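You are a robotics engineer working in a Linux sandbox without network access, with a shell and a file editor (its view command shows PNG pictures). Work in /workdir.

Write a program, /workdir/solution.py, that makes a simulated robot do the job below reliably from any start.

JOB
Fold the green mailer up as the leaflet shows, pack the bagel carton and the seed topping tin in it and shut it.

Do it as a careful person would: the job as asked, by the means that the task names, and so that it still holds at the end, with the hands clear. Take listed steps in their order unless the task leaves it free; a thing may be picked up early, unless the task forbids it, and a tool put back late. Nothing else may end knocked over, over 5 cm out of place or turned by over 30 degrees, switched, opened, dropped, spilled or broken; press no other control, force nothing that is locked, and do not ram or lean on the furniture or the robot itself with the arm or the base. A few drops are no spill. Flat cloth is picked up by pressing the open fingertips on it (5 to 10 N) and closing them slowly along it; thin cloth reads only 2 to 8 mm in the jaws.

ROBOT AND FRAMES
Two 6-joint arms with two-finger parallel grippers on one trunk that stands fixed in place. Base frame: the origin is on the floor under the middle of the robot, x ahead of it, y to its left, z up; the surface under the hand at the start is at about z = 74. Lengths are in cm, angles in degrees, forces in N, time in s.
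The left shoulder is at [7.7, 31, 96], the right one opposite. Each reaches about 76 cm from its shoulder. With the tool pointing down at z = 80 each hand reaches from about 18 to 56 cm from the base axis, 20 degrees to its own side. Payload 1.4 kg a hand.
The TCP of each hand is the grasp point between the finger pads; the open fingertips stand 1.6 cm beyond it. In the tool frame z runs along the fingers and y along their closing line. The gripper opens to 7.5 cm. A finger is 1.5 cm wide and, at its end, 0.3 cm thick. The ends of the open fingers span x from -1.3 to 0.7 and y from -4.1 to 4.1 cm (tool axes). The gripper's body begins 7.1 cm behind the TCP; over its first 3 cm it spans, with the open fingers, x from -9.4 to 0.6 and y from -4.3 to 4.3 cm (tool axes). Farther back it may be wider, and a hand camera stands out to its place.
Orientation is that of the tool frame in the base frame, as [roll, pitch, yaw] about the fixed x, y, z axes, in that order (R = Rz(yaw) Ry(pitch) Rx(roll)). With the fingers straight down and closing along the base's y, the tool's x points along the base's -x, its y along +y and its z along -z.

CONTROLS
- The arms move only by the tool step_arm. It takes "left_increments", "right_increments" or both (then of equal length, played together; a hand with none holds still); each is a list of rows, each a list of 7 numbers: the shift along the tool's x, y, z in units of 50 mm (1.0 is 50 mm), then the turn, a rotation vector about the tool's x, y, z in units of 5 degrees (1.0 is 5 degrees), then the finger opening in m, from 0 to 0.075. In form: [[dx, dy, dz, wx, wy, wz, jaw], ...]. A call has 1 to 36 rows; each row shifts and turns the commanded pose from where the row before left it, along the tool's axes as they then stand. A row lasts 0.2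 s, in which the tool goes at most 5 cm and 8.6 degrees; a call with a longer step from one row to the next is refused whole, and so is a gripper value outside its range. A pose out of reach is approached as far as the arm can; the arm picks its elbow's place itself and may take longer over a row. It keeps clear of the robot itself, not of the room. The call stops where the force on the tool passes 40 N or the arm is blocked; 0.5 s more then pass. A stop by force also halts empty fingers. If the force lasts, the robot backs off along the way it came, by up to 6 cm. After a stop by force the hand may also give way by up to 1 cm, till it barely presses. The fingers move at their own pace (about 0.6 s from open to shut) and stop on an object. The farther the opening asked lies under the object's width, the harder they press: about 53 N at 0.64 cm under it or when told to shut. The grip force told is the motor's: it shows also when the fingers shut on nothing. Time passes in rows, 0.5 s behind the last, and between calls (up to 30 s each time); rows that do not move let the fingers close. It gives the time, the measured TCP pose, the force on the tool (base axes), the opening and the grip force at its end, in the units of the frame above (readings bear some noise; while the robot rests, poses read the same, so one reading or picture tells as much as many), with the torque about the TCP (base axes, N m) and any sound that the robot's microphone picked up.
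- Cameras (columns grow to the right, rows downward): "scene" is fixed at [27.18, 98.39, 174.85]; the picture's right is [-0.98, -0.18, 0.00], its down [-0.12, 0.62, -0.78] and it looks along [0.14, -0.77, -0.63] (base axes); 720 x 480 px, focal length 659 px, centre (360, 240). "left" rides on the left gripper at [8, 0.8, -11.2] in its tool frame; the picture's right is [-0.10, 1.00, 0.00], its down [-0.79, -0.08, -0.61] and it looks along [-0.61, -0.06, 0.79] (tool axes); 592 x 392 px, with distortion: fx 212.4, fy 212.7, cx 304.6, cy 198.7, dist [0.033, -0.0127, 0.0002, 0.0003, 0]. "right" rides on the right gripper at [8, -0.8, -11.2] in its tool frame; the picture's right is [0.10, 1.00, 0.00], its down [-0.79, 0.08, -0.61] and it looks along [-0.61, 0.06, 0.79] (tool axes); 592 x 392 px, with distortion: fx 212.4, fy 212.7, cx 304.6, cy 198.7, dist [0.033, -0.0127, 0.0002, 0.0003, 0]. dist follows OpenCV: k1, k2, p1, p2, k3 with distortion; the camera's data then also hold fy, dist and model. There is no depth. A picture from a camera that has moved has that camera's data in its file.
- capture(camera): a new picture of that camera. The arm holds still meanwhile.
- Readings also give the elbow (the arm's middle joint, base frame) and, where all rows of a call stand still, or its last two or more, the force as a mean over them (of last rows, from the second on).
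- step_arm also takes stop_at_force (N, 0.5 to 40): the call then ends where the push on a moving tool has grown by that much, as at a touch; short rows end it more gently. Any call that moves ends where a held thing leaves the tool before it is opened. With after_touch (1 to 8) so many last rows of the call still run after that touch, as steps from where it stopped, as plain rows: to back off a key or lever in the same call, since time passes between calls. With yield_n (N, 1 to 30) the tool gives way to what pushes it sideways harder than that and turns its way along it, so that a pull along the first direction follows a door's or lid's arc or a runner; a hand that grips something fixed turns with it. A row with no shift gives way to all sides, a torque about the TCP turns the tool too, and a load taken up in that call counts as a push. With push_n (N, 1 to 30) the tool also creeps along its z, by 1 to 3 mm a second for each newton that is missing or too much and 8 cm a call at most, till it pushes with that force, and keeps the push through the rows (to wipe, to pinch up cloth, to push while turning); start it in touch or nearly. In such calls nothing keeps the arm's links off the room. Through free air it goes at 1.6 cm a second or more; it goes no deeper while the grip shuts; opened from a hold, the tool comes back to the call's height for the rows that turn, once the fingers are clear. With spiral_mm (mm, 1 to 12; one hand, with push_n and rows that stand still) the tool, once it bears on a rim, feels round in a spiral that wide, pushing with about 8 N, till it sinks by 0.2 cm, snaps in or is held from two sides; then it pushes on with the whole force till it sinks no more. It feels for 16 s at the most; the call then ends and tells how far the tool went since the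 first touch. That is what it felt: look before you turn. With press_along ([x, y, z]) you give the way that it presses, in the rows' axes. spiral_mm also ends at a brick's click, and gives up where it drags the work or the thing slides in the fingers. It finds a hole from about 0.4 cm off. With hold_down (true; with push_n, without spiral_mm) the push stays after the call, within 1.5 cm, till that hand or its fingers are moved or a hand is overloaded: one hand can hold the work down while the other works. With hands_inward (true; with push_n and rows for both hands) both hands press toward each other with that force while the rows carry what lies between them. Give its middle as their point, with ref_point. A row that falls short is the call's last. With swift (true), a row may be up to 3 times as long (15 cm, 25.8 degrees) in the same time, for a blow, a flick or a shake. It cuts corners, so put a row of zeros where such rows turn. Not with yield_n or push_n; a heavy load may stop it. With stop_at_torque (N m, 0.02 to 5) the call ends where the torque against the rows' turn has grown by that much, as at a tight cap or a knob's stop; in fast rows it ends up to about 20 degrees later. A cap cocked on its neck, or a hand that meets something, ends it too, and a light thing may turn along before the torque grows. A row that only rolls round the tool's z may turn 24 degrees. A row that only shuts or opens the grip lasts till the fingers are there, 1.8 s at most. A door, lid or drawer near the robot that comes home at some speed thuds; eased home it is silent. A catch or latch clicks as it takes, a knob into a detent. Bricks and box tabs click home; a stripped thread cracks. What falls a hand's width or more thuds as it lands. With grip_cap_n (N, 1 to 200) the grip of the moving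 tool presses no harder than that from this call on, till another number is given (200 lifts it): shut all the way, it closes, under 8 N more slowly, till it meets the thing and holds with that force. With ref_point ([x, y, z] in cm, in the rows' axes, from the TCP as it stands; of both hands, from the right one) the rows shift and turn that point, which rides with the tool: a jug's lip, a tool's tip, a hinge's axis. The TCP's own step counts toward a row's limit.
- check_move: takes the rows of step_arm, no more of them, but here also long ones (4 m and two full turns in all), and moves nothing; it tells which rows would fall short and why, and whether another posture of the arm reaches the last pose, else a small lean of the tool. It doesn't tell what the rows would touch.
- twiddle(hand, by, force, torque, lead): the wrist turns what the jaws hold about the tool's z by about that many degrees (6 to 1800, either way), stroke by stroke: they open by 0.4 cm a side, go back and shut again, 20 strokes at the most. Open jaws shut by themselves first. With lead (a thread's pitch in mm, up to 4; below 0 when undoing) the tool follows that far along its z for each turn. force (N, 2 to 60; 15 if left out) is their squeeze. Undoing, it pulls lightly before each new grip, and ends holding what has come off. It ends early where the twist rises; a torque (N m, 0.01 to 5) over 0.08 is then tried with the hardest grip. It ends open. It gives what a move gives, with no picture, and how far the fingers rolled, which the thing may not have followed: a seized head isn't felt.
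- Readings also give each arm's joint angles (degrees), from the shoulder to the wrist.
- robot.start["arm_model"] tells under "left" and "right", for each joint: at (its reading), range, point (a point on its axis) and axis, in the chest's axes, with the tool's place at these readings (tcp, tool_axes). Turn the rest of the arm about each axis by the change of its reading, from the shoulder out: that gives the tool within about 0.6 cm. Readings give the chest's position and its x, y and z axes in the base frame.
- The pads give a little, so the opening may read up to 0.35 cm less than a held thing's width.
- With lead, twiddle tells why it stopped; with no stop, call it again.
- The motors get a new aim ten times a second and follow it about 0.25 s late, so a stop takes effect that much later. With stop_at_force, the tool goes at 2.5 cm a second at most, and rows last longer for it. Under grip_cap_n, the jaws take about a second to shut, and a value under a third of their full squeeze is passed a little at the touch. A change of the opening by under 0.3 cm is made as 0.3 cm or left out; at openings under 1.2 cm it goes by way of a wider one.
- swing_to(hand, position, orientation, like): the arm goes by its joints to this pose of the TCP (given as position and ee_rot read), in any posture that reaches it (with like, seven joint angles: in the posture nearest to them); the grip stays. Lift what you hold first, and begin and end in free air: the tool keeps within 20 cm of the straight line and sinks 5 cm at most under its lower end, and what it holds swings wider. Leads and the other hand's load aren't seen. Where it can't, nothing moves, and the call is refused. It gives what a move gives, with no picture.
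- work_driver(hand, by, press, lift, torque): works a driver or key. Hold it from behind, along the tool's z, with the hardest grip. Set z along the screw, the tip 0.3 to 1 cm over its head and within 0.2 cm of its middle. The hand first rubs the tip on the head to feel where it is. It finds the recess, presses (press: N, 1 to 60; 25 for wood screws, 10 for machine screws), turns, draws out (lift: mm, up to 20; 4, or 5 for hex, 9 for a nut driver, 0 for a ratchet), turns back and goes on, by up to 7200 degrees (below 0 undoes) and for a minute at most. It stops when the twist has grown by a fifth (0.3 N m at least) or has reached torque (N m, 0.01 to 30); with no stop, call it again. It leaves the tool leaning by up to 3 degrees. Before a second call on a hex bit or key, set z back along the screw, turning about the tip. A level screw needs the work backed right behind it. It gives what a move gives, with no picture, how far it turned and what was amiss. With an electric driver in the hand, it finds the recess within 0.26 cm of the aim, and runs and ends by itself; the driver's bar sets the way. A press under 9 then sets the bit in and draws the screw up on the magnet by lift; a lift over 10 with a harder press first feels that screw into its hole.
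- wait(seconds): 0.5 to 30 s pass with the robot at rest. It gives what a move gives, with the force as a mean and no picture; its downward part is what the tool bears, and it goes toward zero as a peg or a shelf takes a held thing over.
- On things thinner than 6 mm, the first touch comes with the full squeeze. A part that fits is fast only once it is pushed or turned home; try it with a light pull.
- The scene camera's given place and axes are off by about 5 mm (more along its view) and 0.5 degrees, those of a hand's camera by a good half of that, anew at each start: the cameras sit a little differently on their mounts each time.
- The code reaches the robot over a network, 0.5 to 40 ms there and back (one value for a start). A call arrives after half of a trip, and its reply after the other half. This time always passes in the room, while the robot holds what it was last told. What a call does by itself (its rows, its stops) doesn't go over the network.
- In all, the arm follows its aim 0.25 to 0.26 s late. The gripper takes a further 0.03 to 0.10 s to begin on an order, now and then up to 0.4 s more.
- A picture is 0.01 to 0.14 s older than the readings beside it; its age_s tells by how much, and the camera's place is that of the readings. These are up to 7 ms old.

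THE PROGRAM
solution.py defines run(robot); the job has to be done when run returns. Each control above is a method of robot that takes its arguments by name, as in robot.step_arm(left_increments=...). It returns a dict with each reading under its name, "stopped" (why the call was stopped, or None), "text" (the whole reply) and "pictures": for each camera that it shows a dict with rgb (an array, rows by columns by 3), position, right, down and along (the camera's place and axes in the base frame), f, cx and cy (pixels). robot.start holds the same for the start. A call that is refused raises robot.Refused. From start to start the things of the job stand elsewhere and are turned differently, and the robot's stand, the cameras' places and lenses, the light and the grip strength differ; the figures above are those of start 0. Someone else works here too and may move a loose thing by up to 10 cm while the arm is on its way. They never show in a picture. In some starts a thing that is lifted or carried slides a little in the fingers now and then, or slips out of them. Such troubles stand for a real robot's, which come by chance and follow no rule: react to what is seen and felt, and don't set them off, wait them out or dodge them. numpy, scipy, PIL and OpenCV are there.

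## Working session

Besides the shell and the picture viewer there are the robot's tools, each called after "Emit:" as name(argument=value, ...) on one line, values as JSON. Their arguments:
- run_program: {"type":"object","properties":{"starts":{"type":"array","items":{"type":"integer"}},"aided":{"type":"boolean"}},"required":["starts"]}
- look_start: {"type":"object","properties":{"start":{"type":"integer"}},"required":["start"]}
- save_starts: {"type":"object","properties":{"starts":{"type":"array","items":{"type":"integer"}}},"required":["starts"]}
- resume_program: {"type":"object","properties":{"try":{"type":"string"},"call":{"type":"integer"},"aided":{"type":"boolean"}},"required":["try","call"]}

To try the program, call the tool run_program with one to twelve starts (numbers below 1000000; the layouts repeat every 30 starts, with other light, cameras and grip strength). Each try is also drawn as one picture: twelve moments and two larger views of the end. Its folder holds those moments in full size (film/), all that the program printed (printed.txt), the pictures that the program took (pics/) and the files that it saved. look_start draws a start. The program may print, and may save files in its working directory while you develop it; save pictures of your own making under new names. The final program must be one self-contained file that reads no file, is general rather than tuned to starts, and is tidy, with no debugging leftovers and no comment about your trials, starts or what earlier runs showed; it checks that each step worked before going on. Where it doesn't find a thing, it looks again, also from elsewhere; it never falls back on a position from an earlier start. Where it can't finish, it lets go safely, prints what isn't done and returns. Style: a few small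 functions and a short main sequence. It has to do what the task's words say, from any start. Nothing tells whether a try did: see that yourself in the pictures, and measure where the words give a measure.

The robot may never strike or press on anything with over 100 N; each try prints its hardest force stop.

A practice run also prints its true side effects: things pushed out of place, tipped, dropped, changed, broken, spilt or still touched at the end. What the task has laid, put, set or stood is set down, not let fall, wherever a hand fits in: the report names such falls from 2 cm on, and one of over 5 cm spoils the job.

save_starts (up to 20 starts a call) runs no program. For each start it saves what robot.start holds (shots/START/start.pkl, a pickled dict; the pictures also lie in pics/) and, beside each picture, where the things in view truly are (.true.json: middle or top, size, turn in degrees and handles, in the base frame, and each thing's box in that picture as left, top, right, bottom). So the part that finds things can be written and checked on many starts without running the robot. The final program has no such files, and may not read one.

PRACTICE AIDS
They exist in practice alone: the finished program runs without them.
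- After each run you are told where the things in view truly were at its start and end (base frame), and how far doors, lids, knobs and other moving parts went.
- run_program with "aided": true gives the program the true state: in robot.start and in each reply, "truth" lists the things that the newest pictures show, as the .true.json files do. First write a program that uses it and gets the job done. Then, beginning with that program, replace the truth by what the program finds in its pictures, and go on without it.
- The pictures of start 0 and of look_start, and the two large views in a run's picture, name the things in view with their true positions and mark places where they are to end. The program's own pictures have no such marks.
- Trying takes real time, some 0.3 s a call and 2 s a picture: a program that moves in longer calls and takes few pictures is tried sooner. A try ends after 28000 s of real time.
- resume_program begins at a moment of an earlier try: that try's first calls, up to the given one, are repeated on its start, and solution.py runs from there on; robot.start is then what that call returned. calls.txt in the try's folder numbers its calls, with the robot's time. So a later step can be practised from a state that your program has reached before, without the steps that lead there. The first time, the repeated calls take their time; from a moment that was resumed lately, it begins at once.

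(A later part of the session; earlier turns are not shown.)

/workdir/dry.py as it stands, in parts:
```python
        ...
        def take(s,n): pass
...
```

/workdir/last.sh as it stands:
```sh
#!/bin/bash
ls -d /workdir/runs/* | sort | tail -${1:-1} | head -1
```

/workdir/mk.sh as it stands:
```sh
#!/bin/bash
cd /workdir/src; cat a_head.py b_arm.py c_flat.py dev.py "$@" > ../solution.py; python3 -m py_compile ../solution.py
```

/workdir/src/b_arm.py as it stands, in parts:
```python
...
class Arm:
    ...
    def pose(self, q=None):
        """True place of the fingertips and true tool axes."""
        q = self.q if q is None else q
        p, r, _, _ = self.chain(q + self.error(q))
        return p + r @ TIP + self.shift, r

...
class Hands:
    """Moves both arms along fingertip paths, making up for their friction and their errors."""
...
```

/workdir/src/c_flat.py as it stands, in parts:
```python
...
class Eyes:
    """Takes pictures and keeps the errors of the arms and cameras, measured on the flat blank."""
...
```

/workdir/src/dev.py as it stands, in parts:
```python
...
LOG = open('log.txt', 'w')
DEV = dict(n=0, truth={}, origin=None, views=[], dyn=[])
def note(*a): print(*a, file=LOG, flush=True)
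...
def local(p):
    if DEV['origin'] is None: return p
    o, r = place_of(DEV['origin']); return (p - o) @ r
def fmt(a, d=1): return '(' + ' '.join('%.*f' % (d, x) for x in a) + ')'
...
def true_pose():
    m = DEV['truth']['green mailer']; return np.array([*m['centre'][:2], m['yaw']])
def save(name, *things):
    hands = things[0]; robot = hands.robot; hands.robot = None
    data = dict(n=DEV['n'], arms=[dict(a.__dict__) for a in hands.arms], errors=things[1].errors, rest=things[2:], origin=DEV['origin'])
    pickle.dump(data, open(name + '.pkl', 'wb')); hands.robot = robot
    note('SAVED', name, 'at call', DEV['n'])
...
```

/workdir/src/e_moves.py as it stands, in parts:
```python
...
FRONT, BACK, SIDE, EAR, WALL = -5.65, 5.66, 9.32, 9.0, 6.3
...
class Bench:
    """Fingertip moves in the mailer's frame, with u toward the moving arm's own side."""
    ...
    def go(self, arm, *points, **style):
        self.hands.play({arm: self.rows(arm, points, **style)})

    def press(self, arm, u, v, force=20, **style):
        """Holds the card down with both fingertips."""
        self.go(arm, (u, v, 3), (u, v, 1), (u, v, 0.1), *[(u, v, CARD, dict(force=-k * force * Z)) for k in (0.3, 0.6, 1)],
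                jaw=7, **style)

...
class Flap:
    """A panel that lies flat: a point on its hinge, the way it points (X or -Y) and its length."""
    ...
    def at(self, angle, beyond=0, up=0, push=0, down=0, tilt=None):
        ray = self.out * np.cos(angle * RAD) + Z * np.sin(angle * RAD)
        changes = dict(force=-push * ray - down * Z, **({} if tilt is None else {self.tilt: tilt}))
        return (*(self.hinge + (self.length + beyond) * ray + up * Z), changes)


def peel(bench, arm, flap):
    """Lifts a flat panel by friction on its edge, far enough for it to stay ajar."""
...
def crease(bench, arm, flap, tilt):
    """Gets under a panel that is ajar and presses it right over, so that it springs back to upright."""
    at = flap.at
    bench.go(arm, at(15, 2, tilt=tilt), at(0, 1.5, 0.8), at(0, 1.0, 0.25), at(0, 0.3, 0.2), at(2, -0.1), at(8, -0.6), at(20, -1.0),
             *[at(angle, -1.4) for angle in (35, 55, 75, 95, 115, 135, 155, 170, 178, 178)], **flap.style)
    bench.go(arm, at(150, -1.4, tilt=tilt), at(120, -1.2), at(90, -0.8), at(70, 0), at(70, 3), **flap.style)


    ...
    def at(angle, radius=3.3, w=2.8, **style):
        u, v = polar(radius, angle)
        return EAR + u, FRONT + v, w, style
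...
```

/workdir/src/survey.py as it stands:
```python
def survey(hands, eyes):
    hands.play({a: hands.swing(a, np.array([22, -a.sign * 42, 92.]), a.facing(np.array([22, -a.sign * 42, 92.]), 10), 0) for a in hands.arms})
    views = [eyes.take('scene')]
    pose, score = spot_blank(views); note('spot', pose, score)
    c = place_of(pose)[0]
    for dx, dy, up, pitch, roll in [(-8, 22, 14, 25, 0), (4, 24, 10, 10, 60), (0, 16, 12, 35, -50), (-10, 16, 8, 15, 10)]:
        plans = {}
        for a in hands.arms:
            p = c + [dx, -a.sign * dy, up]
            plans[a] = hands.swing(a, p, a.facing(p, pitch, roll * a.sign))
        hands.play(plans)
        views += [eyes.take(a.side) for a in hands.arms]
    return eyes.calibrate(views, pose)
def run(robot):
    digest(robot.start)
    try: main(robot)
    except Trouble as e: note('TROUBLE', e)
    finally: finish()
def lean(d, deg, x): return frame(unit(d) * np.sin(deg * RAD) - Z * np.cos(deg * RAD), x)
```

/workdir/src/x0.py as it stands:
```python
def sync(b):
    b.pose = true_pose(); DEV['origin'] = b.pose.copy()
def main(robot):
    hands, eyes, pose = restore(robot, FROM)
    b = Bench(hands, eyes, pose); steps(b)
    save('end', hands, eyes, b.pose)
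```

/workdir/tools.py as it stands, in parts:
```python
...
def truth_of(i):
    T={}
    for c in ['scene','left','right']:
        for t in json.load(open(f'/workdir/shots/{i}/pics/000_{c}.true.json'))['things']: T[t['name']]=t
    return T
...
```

View /workdir/start0/pics/000_scene.png

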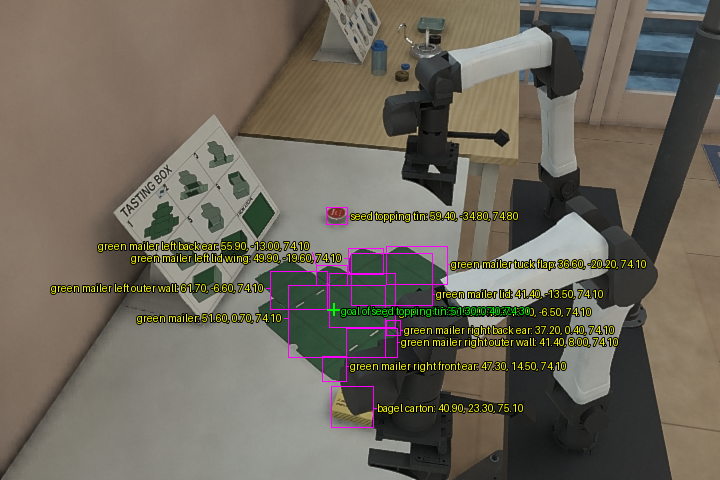

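```bash
cd /workdir && cut -c1-220 runs/018_start1/log.txt; cat runs/018_start1/printed.txt | head; cat shots/1/pics/000_scene.true.json | head -c 5000
```

```text
17 t20 R(22.0 -4.8 13.9) e(-0.0 0.2 -0.1) F(0 4 -1) j0.0 M(37.5 -7.0 -91)  
18 t23 L(0.0 6.6 5.1) e(0.0 0.1 0.1) F(-8 -10 0) j7.0 M(37.5 -7.0 -91)  
19 t24 L(-0.1 6.3 0.2) e(-0.1 -0.2 -0.1) F(-5 -7 10) j7.0 M(37.5 -7.0 -91)  
20 t27 L(-7.1 7.5 0.1) e(0.1 -0.3 -0.2) F(8 2 10) j7.0 M(38.3 -2.0 -91)  
21 t28 L(-7.0 7.4 3.8) e(0.1 -0.2 -0.3) F(-2 -3 -2) j7.0 M(38.3 -2.0 -91)  
[ 38.3  -2.  -91. ]
22 t29 L(-5.7 5.8 4.7) e(-0.2 -0.2 -0.3) F(3 7 -1) j7.0 M(38.3 -2.0 -91)  
23 t31 L(-5.7 5.7 0.2) e(-0.2 -0.3 -0.1) F(1 -3 13) j7.0 M(38.3 -2.0 -91)  
24 t33 R(4.2 -9.5 8.4) e(0.1 0.1 -0.1) F(5 -3 1) j7.0 M(38.3 -2.0 -91)  
25 t36 R(4.6 -8.2 0.8) e(-0.0 0.3 0.2) F(3 -6 3) j7.0 M(38.4 -2.0 -91)  
26 t38 R(4.5 -9.4 4.4) e(-0.0 -0.1 -0.1) F(-5 5 -2) j7.0 M(38.4 -2.0 -91)  
27 t43 R(4.5 -0.8 0.4) e(-0.0 -0.0 0.2) F(2 -3 4) j0.0 M(38.4 -2.0 -91)  
28 t44 R(4.6 -8.8 8.7) e(0.0 0.0 0.0) F(-1 1 -5) j0.0 M(38.4 -2.0 -91)  
SAVED front at call 28
30 t48 R(6.6 -7.4 2.7) e(0.1 -0.1 -0.1) F(-1 6 -4) j7.5 M(38.4 -2.0 -91)  
31 t50 R(5.7 -5.9 2.8) e(0.0 -0.1 -0.0) F(1 -3 0) j0.7 M(38.4 -2.0 -91)  
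32 t52 R(10.6 -5.7 8.9) e(-0.0 0.1 -0.1) F(-1 -0 -4) j6.0 M(38.4 -2.0 -91)  
34 t55 R(12.6 7.9 9.8) e(0.0 -0.0 0.2) F(-0 -5 0) j7.0 M(38.4 -2.0 -91)  
35 t58 R(10.5 8.1 0.5) e(-0.0 -0.3 -0.1) F(7 -6 1) j7.1 M(38.4 -2.0 -91)  
36 t60 R(11.8 7.9 3.1) e(0.2 -0.5 -0.7) F(-3 5 -2) j7.0 M(38.4 -2.0 -91) rbe=11  
37 t64 R(5.9 8.7 0.6) e(0.5 0.3 0.5) F(2 -3 4) j0.0 M(38.4 -2.0 -91) rbe=172  
38 t66 R(11.5 8.3 7.2) e(-0.2 -0.1 -0.2) F(0 -5 -2) j0.0 M(38.4 -2.0 -91) rbe=89  
39 t67 R(18.5 0.1 9.8) e(-0.1 0.1 0.2) F(-2 8 -1) j7.0 M(38.4 -2.0 -91) rbe=89  
40 t70 R(18.8 -0.1 0.6) e(-0.2 -0.1 -0.0) F(5 -2 1) j7.0 M(38.4 -2.0 -91) rbe=89  
41 t72 R(19.7 -0.1 4.4) e(-0.1 -0.0 -0.1) F(-1 5 -1) j7.0 M(38.4 -2.0 -91) rbe=89  
SAVED end at call 42
{"time_s": 0.0, "things": [{"name": "green mailer", "centre": [37.5, -7.0, 74.1], "size": [18.6, 11.3, 0.3], "yaw": -91.0, "tilt": 0, "foot_top_z": [74.0, 74.3], "box": [369, 244, 407, 269]}, {"name": "bagel carton", "centre": [49.2, 28.5, 75.1], "size": [11.8, 5.6, 2.2], "yaw": 33.0, "tilt": 0, "foot_top_z": [74.0, 76.2], "box": [313, 283, 344, 297]}, {"name": "green mailer inside", "top": [37.9, -7.0, 74.3], "size": [14.2, 8.6], "yaw": -91.0}, {"name": "seed topping tin", "centre": [47.7, -26.5, 74.8], "size": [5.4, 5.4, 1.7], "yaw": -11.0, "tilt": 0, "foot_top_z": [74.0, 75.7], "box": [378, 226, 389, 235]}, {"name": "green mailer right inner wall", "centre": [37.3, -26.4, 74.1], "handles": [[37.2, -28.7, 74.1]], "moves": "turns", "axis": [-1.0, 0.01, 0.0], "pivot": [37.3, -23.3, 74.1], "now": 0.0, "shut_open": [90.0, 0.0], "box": [391, 231, 416, 242]}, {"name": "green mailer right wall top", "centre": [37.3, -23.0, 74.1], "moves": "turns", "axis": [-1.0, 0.01, 0.0], "pivot": [37.3, -22.6, 74.1], "now": 0.0, "shut_open": [90.0, 0.0]}, {"name":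 "green mailer right front ear", "centre": [28.7, -18.4, 74.1], "handles": [[29.1, -20.3, 74.1]], "moves": "turns", "axis": [-1.0, 0.01, 0.0], "pivot": [28.5, -15.9, 74.1], "now": -0.0, "shut_open": [90.0, 0.0], "box": [408, 244, 416, 251]}, {"name": "green mailer left inner wall", "centre": [37.7, 12.4, 74.1], "handles": [[37.7, 14.8, 74.1]], "moves": "turns", "axis": [1.0, -0.01, 0.0], "pivot": [37.7, 9.3, 74.1], "now": 0.0, "shut_open": [90.0, 0.0], "box": [359, 272, 385, 285]}, {"name": "green mailer right outer wall", "centre": [37.3, -19.5, 74.1], "moves": "turns", "axis": [-1.0, 0.01, 0.0], "pivot": [37.4, -16.3, 74.1], "now": -0.0, "shut_open": [90.0, 0.0], "box": [384, 237, 413, 249]}, {"name": "green mailer left wall top", "centre": [37.7, 9.0, 74.1], "moves": "turns", "axis": [1.0, -0.01, 0.0], "pivot": [37.7, 8.6, 74.1], "now": 0.0, "shut_open": [90.0, 0.0]}, {"name": "green mailer right back ear", "centre": [46.0, -18.6, 74.1], "handles": [[45.6, -20.5, 74.1]], "moves": "turns", "axis": [-1.0, 0.01, 0.0], "pivot": [46.3, -16.1, 74.1], "now": 0.0, "shut_open": [90.0, 0.0], "box": [372, 237, 387, 244]}]}
```

View /workdir/runs/018_start1/film.png

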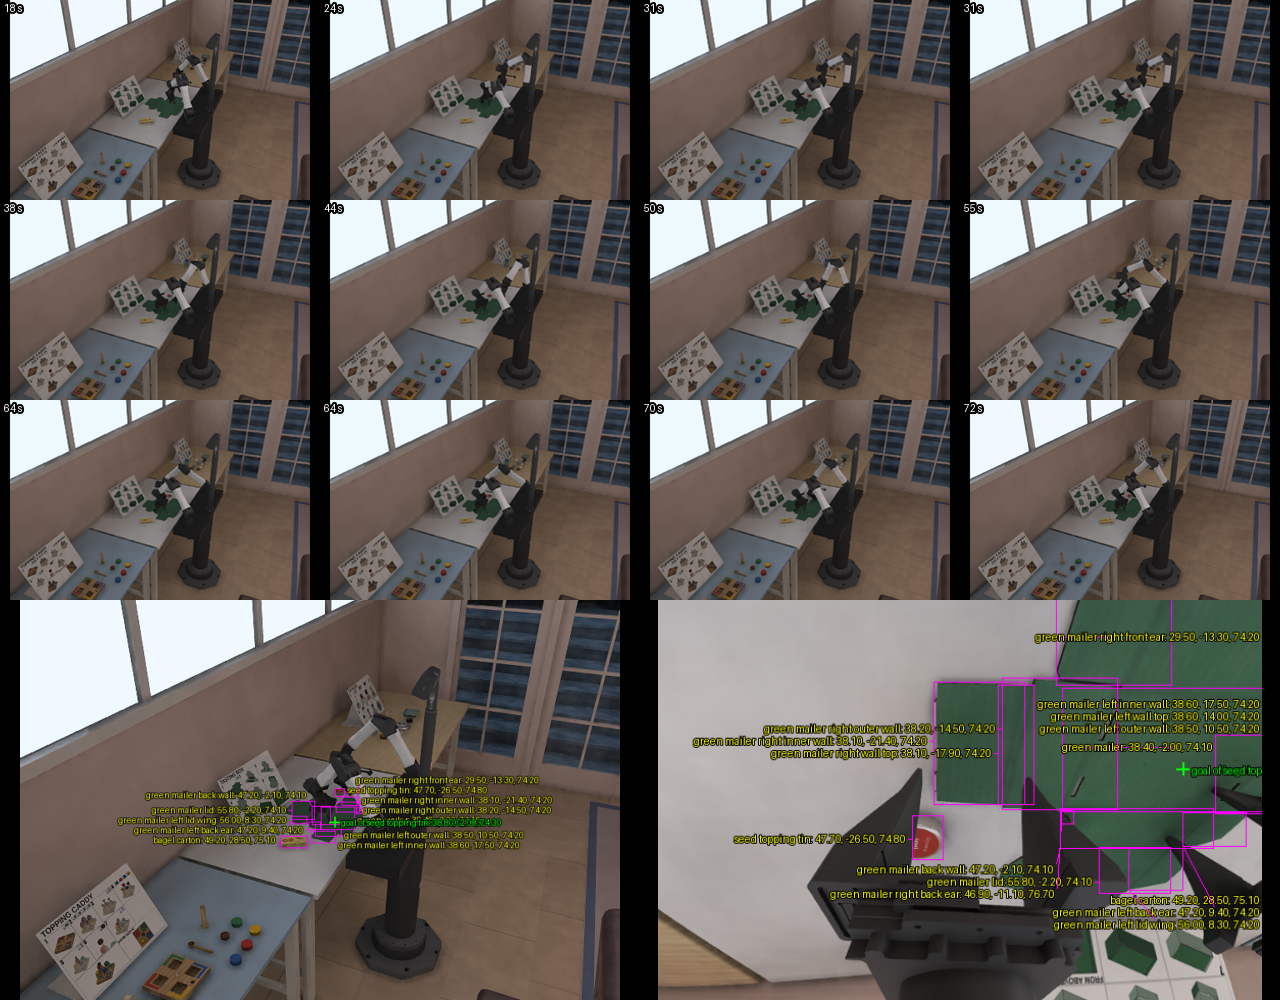

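```bash
cd /workdir && cat > src/x1.py <<'EOF'
FROM = '/workdir/runs/018_start1/front.pkl'
def fin(b, arm, finger):
    p, r = arm.pose(); return local(p + finger * arm.width / 2 * r[:, 1] * arm.sign)
def ang(n): return DEV['truth'].get('green mailer ' + n, {}).get('now')
def steps(b):
    hands = b.hands; L, R = hands.arms
    import io; global LOG
    front = Flap(4.5, FRONT, -Y, WALL); at = front.at
    b.go(R, (4, -13, 12), lean=10, pitch=10, roll=90, jaw=7, finger=1); b.eyes.take('right')
    note(sorted(DEV['truth']))
    for lean_, down, push in [(0, 5, 4), (8, 5, 7), (8, 5, 4)]:
        st = dict(jaw=7, finger=1, roll=90, lean=lean_, pitch=10)
        def do(*pts, **k):
            st.update(k); keep_ = LOG; globals()['LOG'] = io.StringIO(); b.go(R, *pts, **st); globals()['LOG'] = keep_
            note(DEV['n'], fmt(fin(b, R, 1), 2), 'F', fmt(local(R.force) - local(0 * X)), ang('front wall'))
        note('variant', lean_, down, push)
        do(at(0, 1.2, 3), at(0, 1.0, 1), at(0, 0.9, 0.4), at(0, 0.8))
        do(at(0, 0.8, down=down))
        do(at(0, 0.3, push=1, down=down), at(0, push=2, down=down))
        do(at(0, push=push, down=down))
        do(at(0, push=push, down=1))
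        do(at(2, push=push))
        do(at(7, push=push))
        do(at(15, push=push), pitch=6)
        do(at(25, push=push), pitch=0)
        do(at(35, push=push), pitch=-5)
        do(at(42, 1.0), at(30, 2.0), pitch=5)
        if (ang('front wall') or 0) > 5: break
EOF
./mk.sh e_moves.py survey.py x0.py x1.py
```

```text
(no output)
```

Emit:
resume_program(try="018_start1", call=28, aided=true)

```text
start 1: the program ran to its end; ended at 73 s after 35 calls; force stops 0; side effects: post box is still touched; post box back is still touched; picture: runs/019_start1/film.png
truly, at the start (base frame, cm): green mailer middle [37.5, -7.0, 74.1], turned -91.0 degrees; bagel carton middle [49.2, 28.5, 75.1], turned 33.0 degrees; green mailer inside top [37.9, -7.0, 74.3], turned -91.0 degrees; seed topping tin middle [47.7, -26.5, 74.8], turned -11.0 degrees; green mailer right inner wall middle [37.3, -26.4, 74.1], turned to 0.0 degrees (shut 90.0, open 0.0); green mailer right wall top middle [37.3, -23.0, 74.1], turned to 0.0 degrees (shut 90.0, open 0.0); green mailer right front ear middle [28.7, -18.4, 74.1], turned to -0.0 degrees (shut 90.0, open 0.0); green mailer left inner wall middle [37.7, 12.4, 74.1], turned to 0.0 degrees (shut 90.0, open 0.0); green mailer right outer wall middle [37.3, -19.5, 74.1], turned to -0.0 degrees (shut 90.0, open 0.0); green mailer left wall top middle [37.7, 9.0, 74.1], turned to 0.0 degrees (shut 90.0, open 0.0); green mailer right back ear middle [46.0, -18.6, 74.1], turned to 0.0 degrees (shut 90.0, open 0.0)
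truly, at the end (base frame, cm): green mailer middle [38.9, -2.2, 74.1], turned -88.0 degrees; bagel carton middle [49.2, 28.5, 75.1], turned 33.0 degrees; green mailer inside top [39.3, -2.2, 74.3], turned -88.0 degrees; seed topping tin middle [47.7, -26.5, 74.8], turned -11.0 degrees; green mailer left back ear middle [47.1, 9.7, 74.2], turned to 0.0 degrees (shut 90.0, open 0.0); green mailer back wall middle [47.8, -1.8, 74.1], turned to -0.0 degrees (shut 90.0, open 0.0); green mailer front wall middle [30.2, -2.6, 74.2], turned to 0.4 degrees (shut 90.0, open 0.0); green mailer left outer wall middle [38.4, 10.3, 74.2], turned to 0.0 degrees (shut 90.0, open 0.0); green mailer right front ear middle [30.8, -14.0, 74.2], turned to 0.0 degrees (shut 90.0, open 0.0); green mailer left wall top middle [38.3, 13.8, 74.2], turned to -0.0 degrees (shut 90.0, open 0.0); green mailer left lid wing middle [56.0, 9.0, 74.2], turned to 0.0 degrees (shut 90.0, open 0.0); green mailer lid middle [56.4, -1.5, 74.1], turned to 0.0 degrees (shut 90.0, open 0.0); green mailer left inner wall middle [38.1, 17.2, 74.2], turned to -0.0 degrees (shut 90.0, open 0.0); green mailer right outer wall middle [39.5, -14.7, 74.2], turned to 0.0 degrees (shut 90.0, open 0.0); green mailer left front ear middle [29.8, 8.9, 74.2], turned to 0.0 degrees (shut 90.0, open 0.0); green mailer right wall top middle [39.6, -18.2, 74.2], turned to -0.0 degrees (shut 90.0, open 0.0)
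truly, parts that move: green mailer right inner wall turns from 90 (shut) to 0 (open) degrees: 0 at the start, 0 to 0 on the way, 0 at the end; green mailer right wall top turns from 90 (shut) to 0 (open) degrees: 0 at the start, 0 to 0 on the way, -0 at the end; green mailer right front ear turns from 90 (shut) to 0 (open) degrees: -0 at the start, -0 to -0 on the way, 0 at the end; green mailer left inner wall turns from 90 (shut) to 0 (open) degrees: 0 at the start, 0 to 0 on the way, -0 at the end; green mailer right outer wall turns from 90 (shut) to 0 (open) degrees: -0 at the start, -0 to -0 on the way, 0 at the end; green mailer left wall top turns from 90 (shut) to 0 (open) degrees: 0 at the start, 0 to 0 on the way, -0 at the end; green mailer right back ear turns from 90 (shut) to 0 (open) degrees: 0 at the start, 0 to 0 on the way, 0 at the end; green mailer left outer wall turns from 90 (shut) to 0 (open) degrees: -0 at the start, -0 to -0 on the way, 0 at the end
```

```bash
cd /workdir && cut -c1-400 $(./last.sh)/log.txt
```

```text
29 t45 R(4.2 -9.5 12.5) e(0.1 0.0 -0.1) F(-0 -0 -2) j7.0 M(38.4 -2.0 -91)  
['bagel carton', 'green mailer', 'green mailer back wall', 'green mailer front wall', 'green mailer inside', 'green mailer left back ear', 'green mailer left front ear', 'green mailer left inner wall', 'green mailer left lid wing', 'green mailer left outer wall', 'green mailer left wall top', 'green mailer lid', 'green mailer right back ear', 'green mailer right front ear', 'green mailer right out
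variant 0 5 4
31 (4.56 -12.69 0.09) F (-2.8 -0.3 4.7) 0.8
32 (4.48 -12.78 0.09) F (2.7 -2.6 5.1) 0.8
33 (4.51 -12.61 0.05) F (2.3 -7.2 7.2) 0.8
34 (4.49 -12.58 0.02) F (-1.4 -5.7 5.4) 0.8
35 (4.36 -11.72 0.07) F (5.9 -9.2 3.2) 0.8
36 (4.40 -11.69 0.08) F (-3.4 1.4 -2.5) 0.8
37 (4.40 -11.68 0.49) F (3.5 -5.3 -2.5) 4.8
38 (3.89 -10.47 1.73) F (1.2 -1.7 -1.0) 0.0
39 (3.68 -8.85 2.70) F (2.7 -2.8 0.2) 0.0
40 (3.89 -9.37 3.34) F (-0.7 -4.8 1.2) 0.0
41 (4.49 -12.77 4.07) F (-3.1 3.5 -0.9) 0.0
variant 8 5 7
42 (4.58 -12.77 0.15) F (-1.6 -1.1 5.6) 0.0
43 (4.59 -12.80 0.13) F (-1.0 -1.1 8.3) 0.0
44 (4.61 -12.54 0.13) F (2.9 -6.9 6.3) 0.0
45 (4.51 -12.43 0.13) F (-1.6 -7.2 9.6) 0.0
46 (4.45 -11.08 0.16) F (1.3 -6.0 0.8) 0.0
47 (4.48 -10.77 0.17) F (-0.3 -2.3 -4.6) 0.0
48 (2.75 -8.62 1.75) F (-5.5 3.0 -2.9) 0.0
49 (3.05 -7.38 2.50) F (1.8 -3.1 0.4) 0.0
50 (3.55 -7.93 2.83) F (3.6 -7.8 1.6) 0.0
51 (3.87 -8.72 3.55) F (5.5 -12.8 3.4) 0.0
52 (4.43 -12.92 4.11) F (-2.3 3.4 -1.8) 0.0
variant 8 5 4
53 (4.60 -12.94 0.14) F (0.9 -1.3 4.4) 0.0
54 (4.60 -12.95 0.14) F (2.1 -2.2 6.8) 0.0
55 (4.53 -12.85 0.13) F (2.4 -5.8 8.9) 0.0
56 (4.47 -12.82 0.11) F (0.9 -7.6 9.0) 0.0
57 (4.47 -12.80 0.12) F (-2.3 -5.8 6.2) 0.0
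58 (4.65 -10.97 0.24) F (-4.7 1.3 -3.3) 0.0
59 (3.82 -10.05 1.27) F (-0.8 1.0 -3.5) 0.4
60 (3.68 -9.16 2.04) F (2.0 -2.9 -0.6) 0.4
61 (3.95 -8.95 2.70) F (3.1 -5.4 0.9) 0.4
62 (4.11 -9.12 3.47) F (3.2 -5.6 1.6) 0.4
63 (4.54 -12.90 4.17) F (-3.1 4.1 -0.8) 0.4
SAVED end at call 63
```

```bash
cd /workdir && python3 -c "
from tools import *
for i in range(30):
    T=truth_of(i); m=T.get('green mailer'); c=T.get('bagel carton'); t=T.get('seed topping tin')
    f=lambda m: '(%.0f,%.0f,%.0f)'%(*m['centre'][:2],m['yaw']) if m else '-'
    print(i,f(m),f(c),f(t),end=' | ' if i%2==0 else '\n')
"
```

```text
0 (52,1,144) (41,23,174) (59,-35,91) | 1 (38,-7,-91) (49,28,33) (48,-26,-11)
2 (52,-19,38) (57,22,-165) (56,-44,158) | 3 (43,-12,45) (56,25,-47) (61,-44,-171)
4 (44,-8,-110) (48,23,-54) (50,-30,113) | 5 (50,4,122) (61,37,13) (68,-24,177)
6 (38,-8,-36) (53,22,-36) (42,-42,93) | 7 (37,4,-55) (62,33,11) (32,-19,173)
8 (36,10,-114) (38,45,148) (33,-18,87) | 9 (48,6,-146) (52,29,-24) (50,-41,-150)
10 (43,-16,62) (42,21,73) (33,-46,57) | 11 (43,-10,-112) (42,27,29) (44,-40,-64)
12 (35,-1,-125) (27,26,-73) (34,-42,30) | 13 (41,-5,15) (46,35,45) (45,-31,4)
14 (38,-13,-14) (32,32,145) (48,-41,125) | 15 (33,-6,-58) (38,25,175) (35,-40,-95)
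16 (35,-3,-127) (48,30,86) (30,-45,103) | 17 (46,2,-86) (45,44,13) (38,-25,55)
18 (41,-10,-115) (32,18,-128) (44,-33,-66) | 19 (47,-4,-139) (40,23,93) (36,-30,-178)
20 (46,-5,-85) (52,32,-96) (65,-37,-48) | 21 (37,1,-62) (38,30,-174) (37,-32,65)
22 (34,-14,-106) (28,20,107) (36,-43,-12) | 23 (43,-0,167) (50,30,142) (43,-36,-90)
24 (45,-1,-10) (46,37,92) (55,-31,-107) | 25 (44,-24,-14) (33,28,-153) (36,-54,-74)
26 (39,-8,-165) (51,31,-133) (56,-41,24) | 27 (47,-18,-44) (49,21,158) (46,-42,-79)
28 (42,-18,34) (31,19,-90) (29,-49,-67) | 29 (44,-3,-60) (34,28,-98) (50,-31,107)
```

View /workdir/tmp/plan.png

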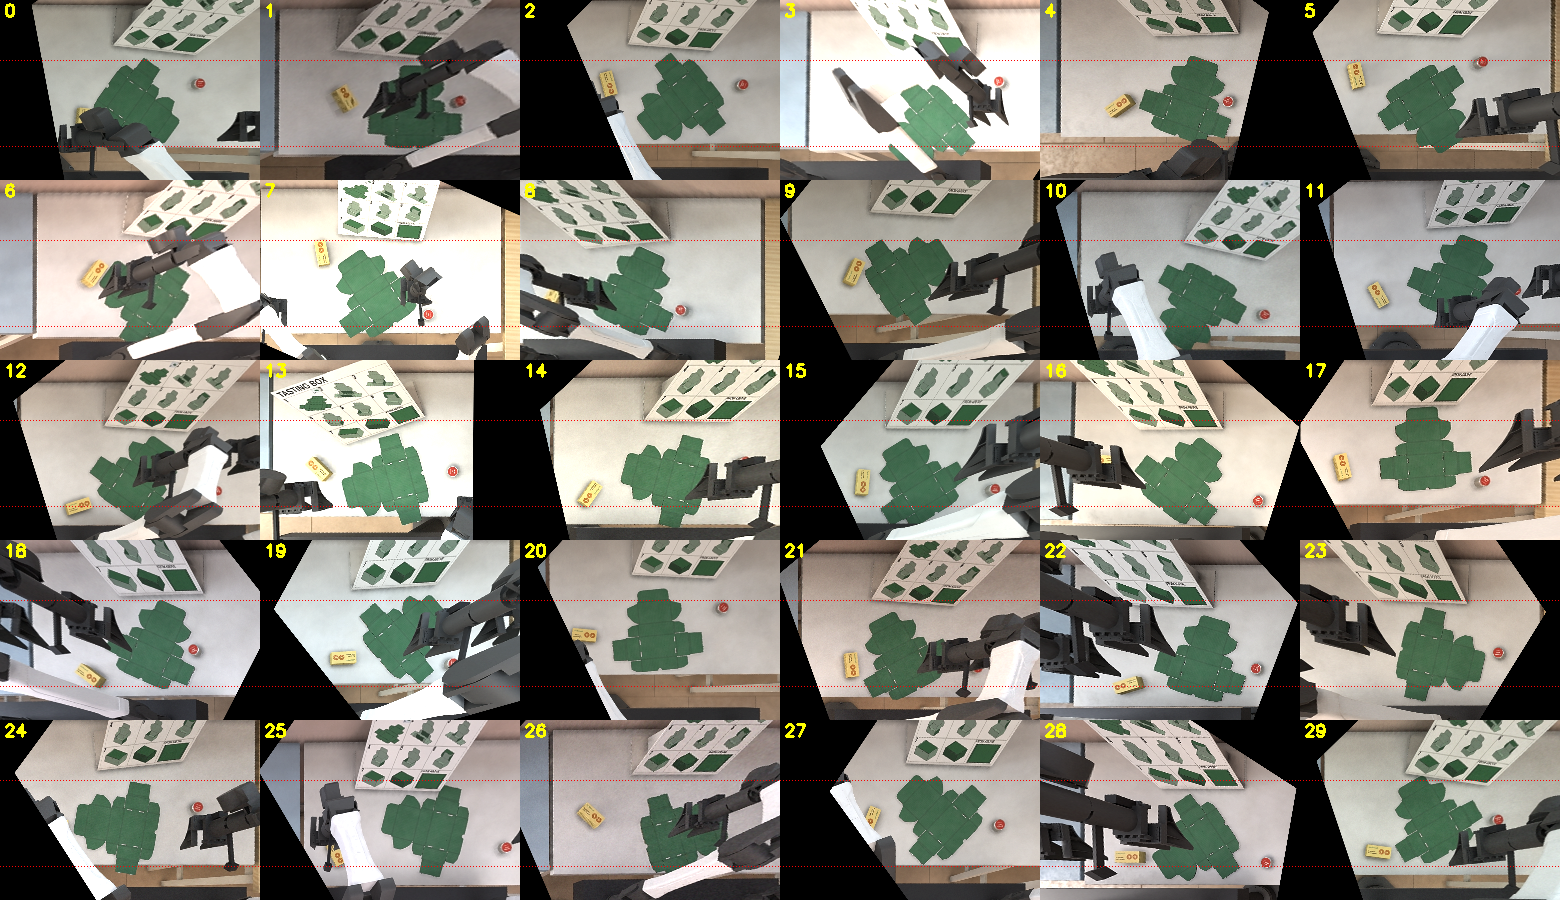

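```bash
cd /workdir && cat > src/x1.py <<'EOF'
def fin(b, arm, finger):
    p, r = arm.pose(); return local(p + finger * arm.width / 2 * r[:, 1] * arm.sign)
def ang(n): return DEV['truth'].get('green mailer ' + n, {}).get('now')
def main(robot):
    hands = Hands(robot); eyes = Eyes(hands); pose = survey(hands, eyes)
    b = Bench(hands, eyes, pose); DEV['origin'] = b.pose.copy(); note('pose', pose, true_pose())
    L, R = hands.arms
    save('cal', hands, eyes, pose)
    b.go(R, (18, -8, 12), lean=10, jaw=7, finger=-1)
    b.go(L, (5.5, -6, 8), lean=32, roll=90, jaw=7)
    b.press(L, 5.5, -6, 15, lean=32, roll=90)
    eyes.take('right')
    ear = Flap(EAR, -8.4, X, 4.95)
    for k in range(3):
        peel(b, R, ear)
        if ang('right front ear') > 5: break
    else: return
    crease(b, R, ear, 30)
    r1 = ang('right front ear')
    at = ear.at
    b.go(R, at(70, 0, tilt=20), *[at(a, -1.4) for a in (75, 95, 115, 135, 155, 170, 178)], at(178, -3.8, down=10), at(178, -4.2, down=25, tilt=10), at(178, -4.2, down=25), **ear.style)
    b.go(R, at(150, -1.4, tilt=20), at(120, -1.2), at(90, -0.8), at(70, 0), at(70, 3), **ear.style)
    print('rest', r1, ang('right front ear'))
EOF
./mk.sh e_moves.py survey.py x1.py
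```

```text
(no output)
```

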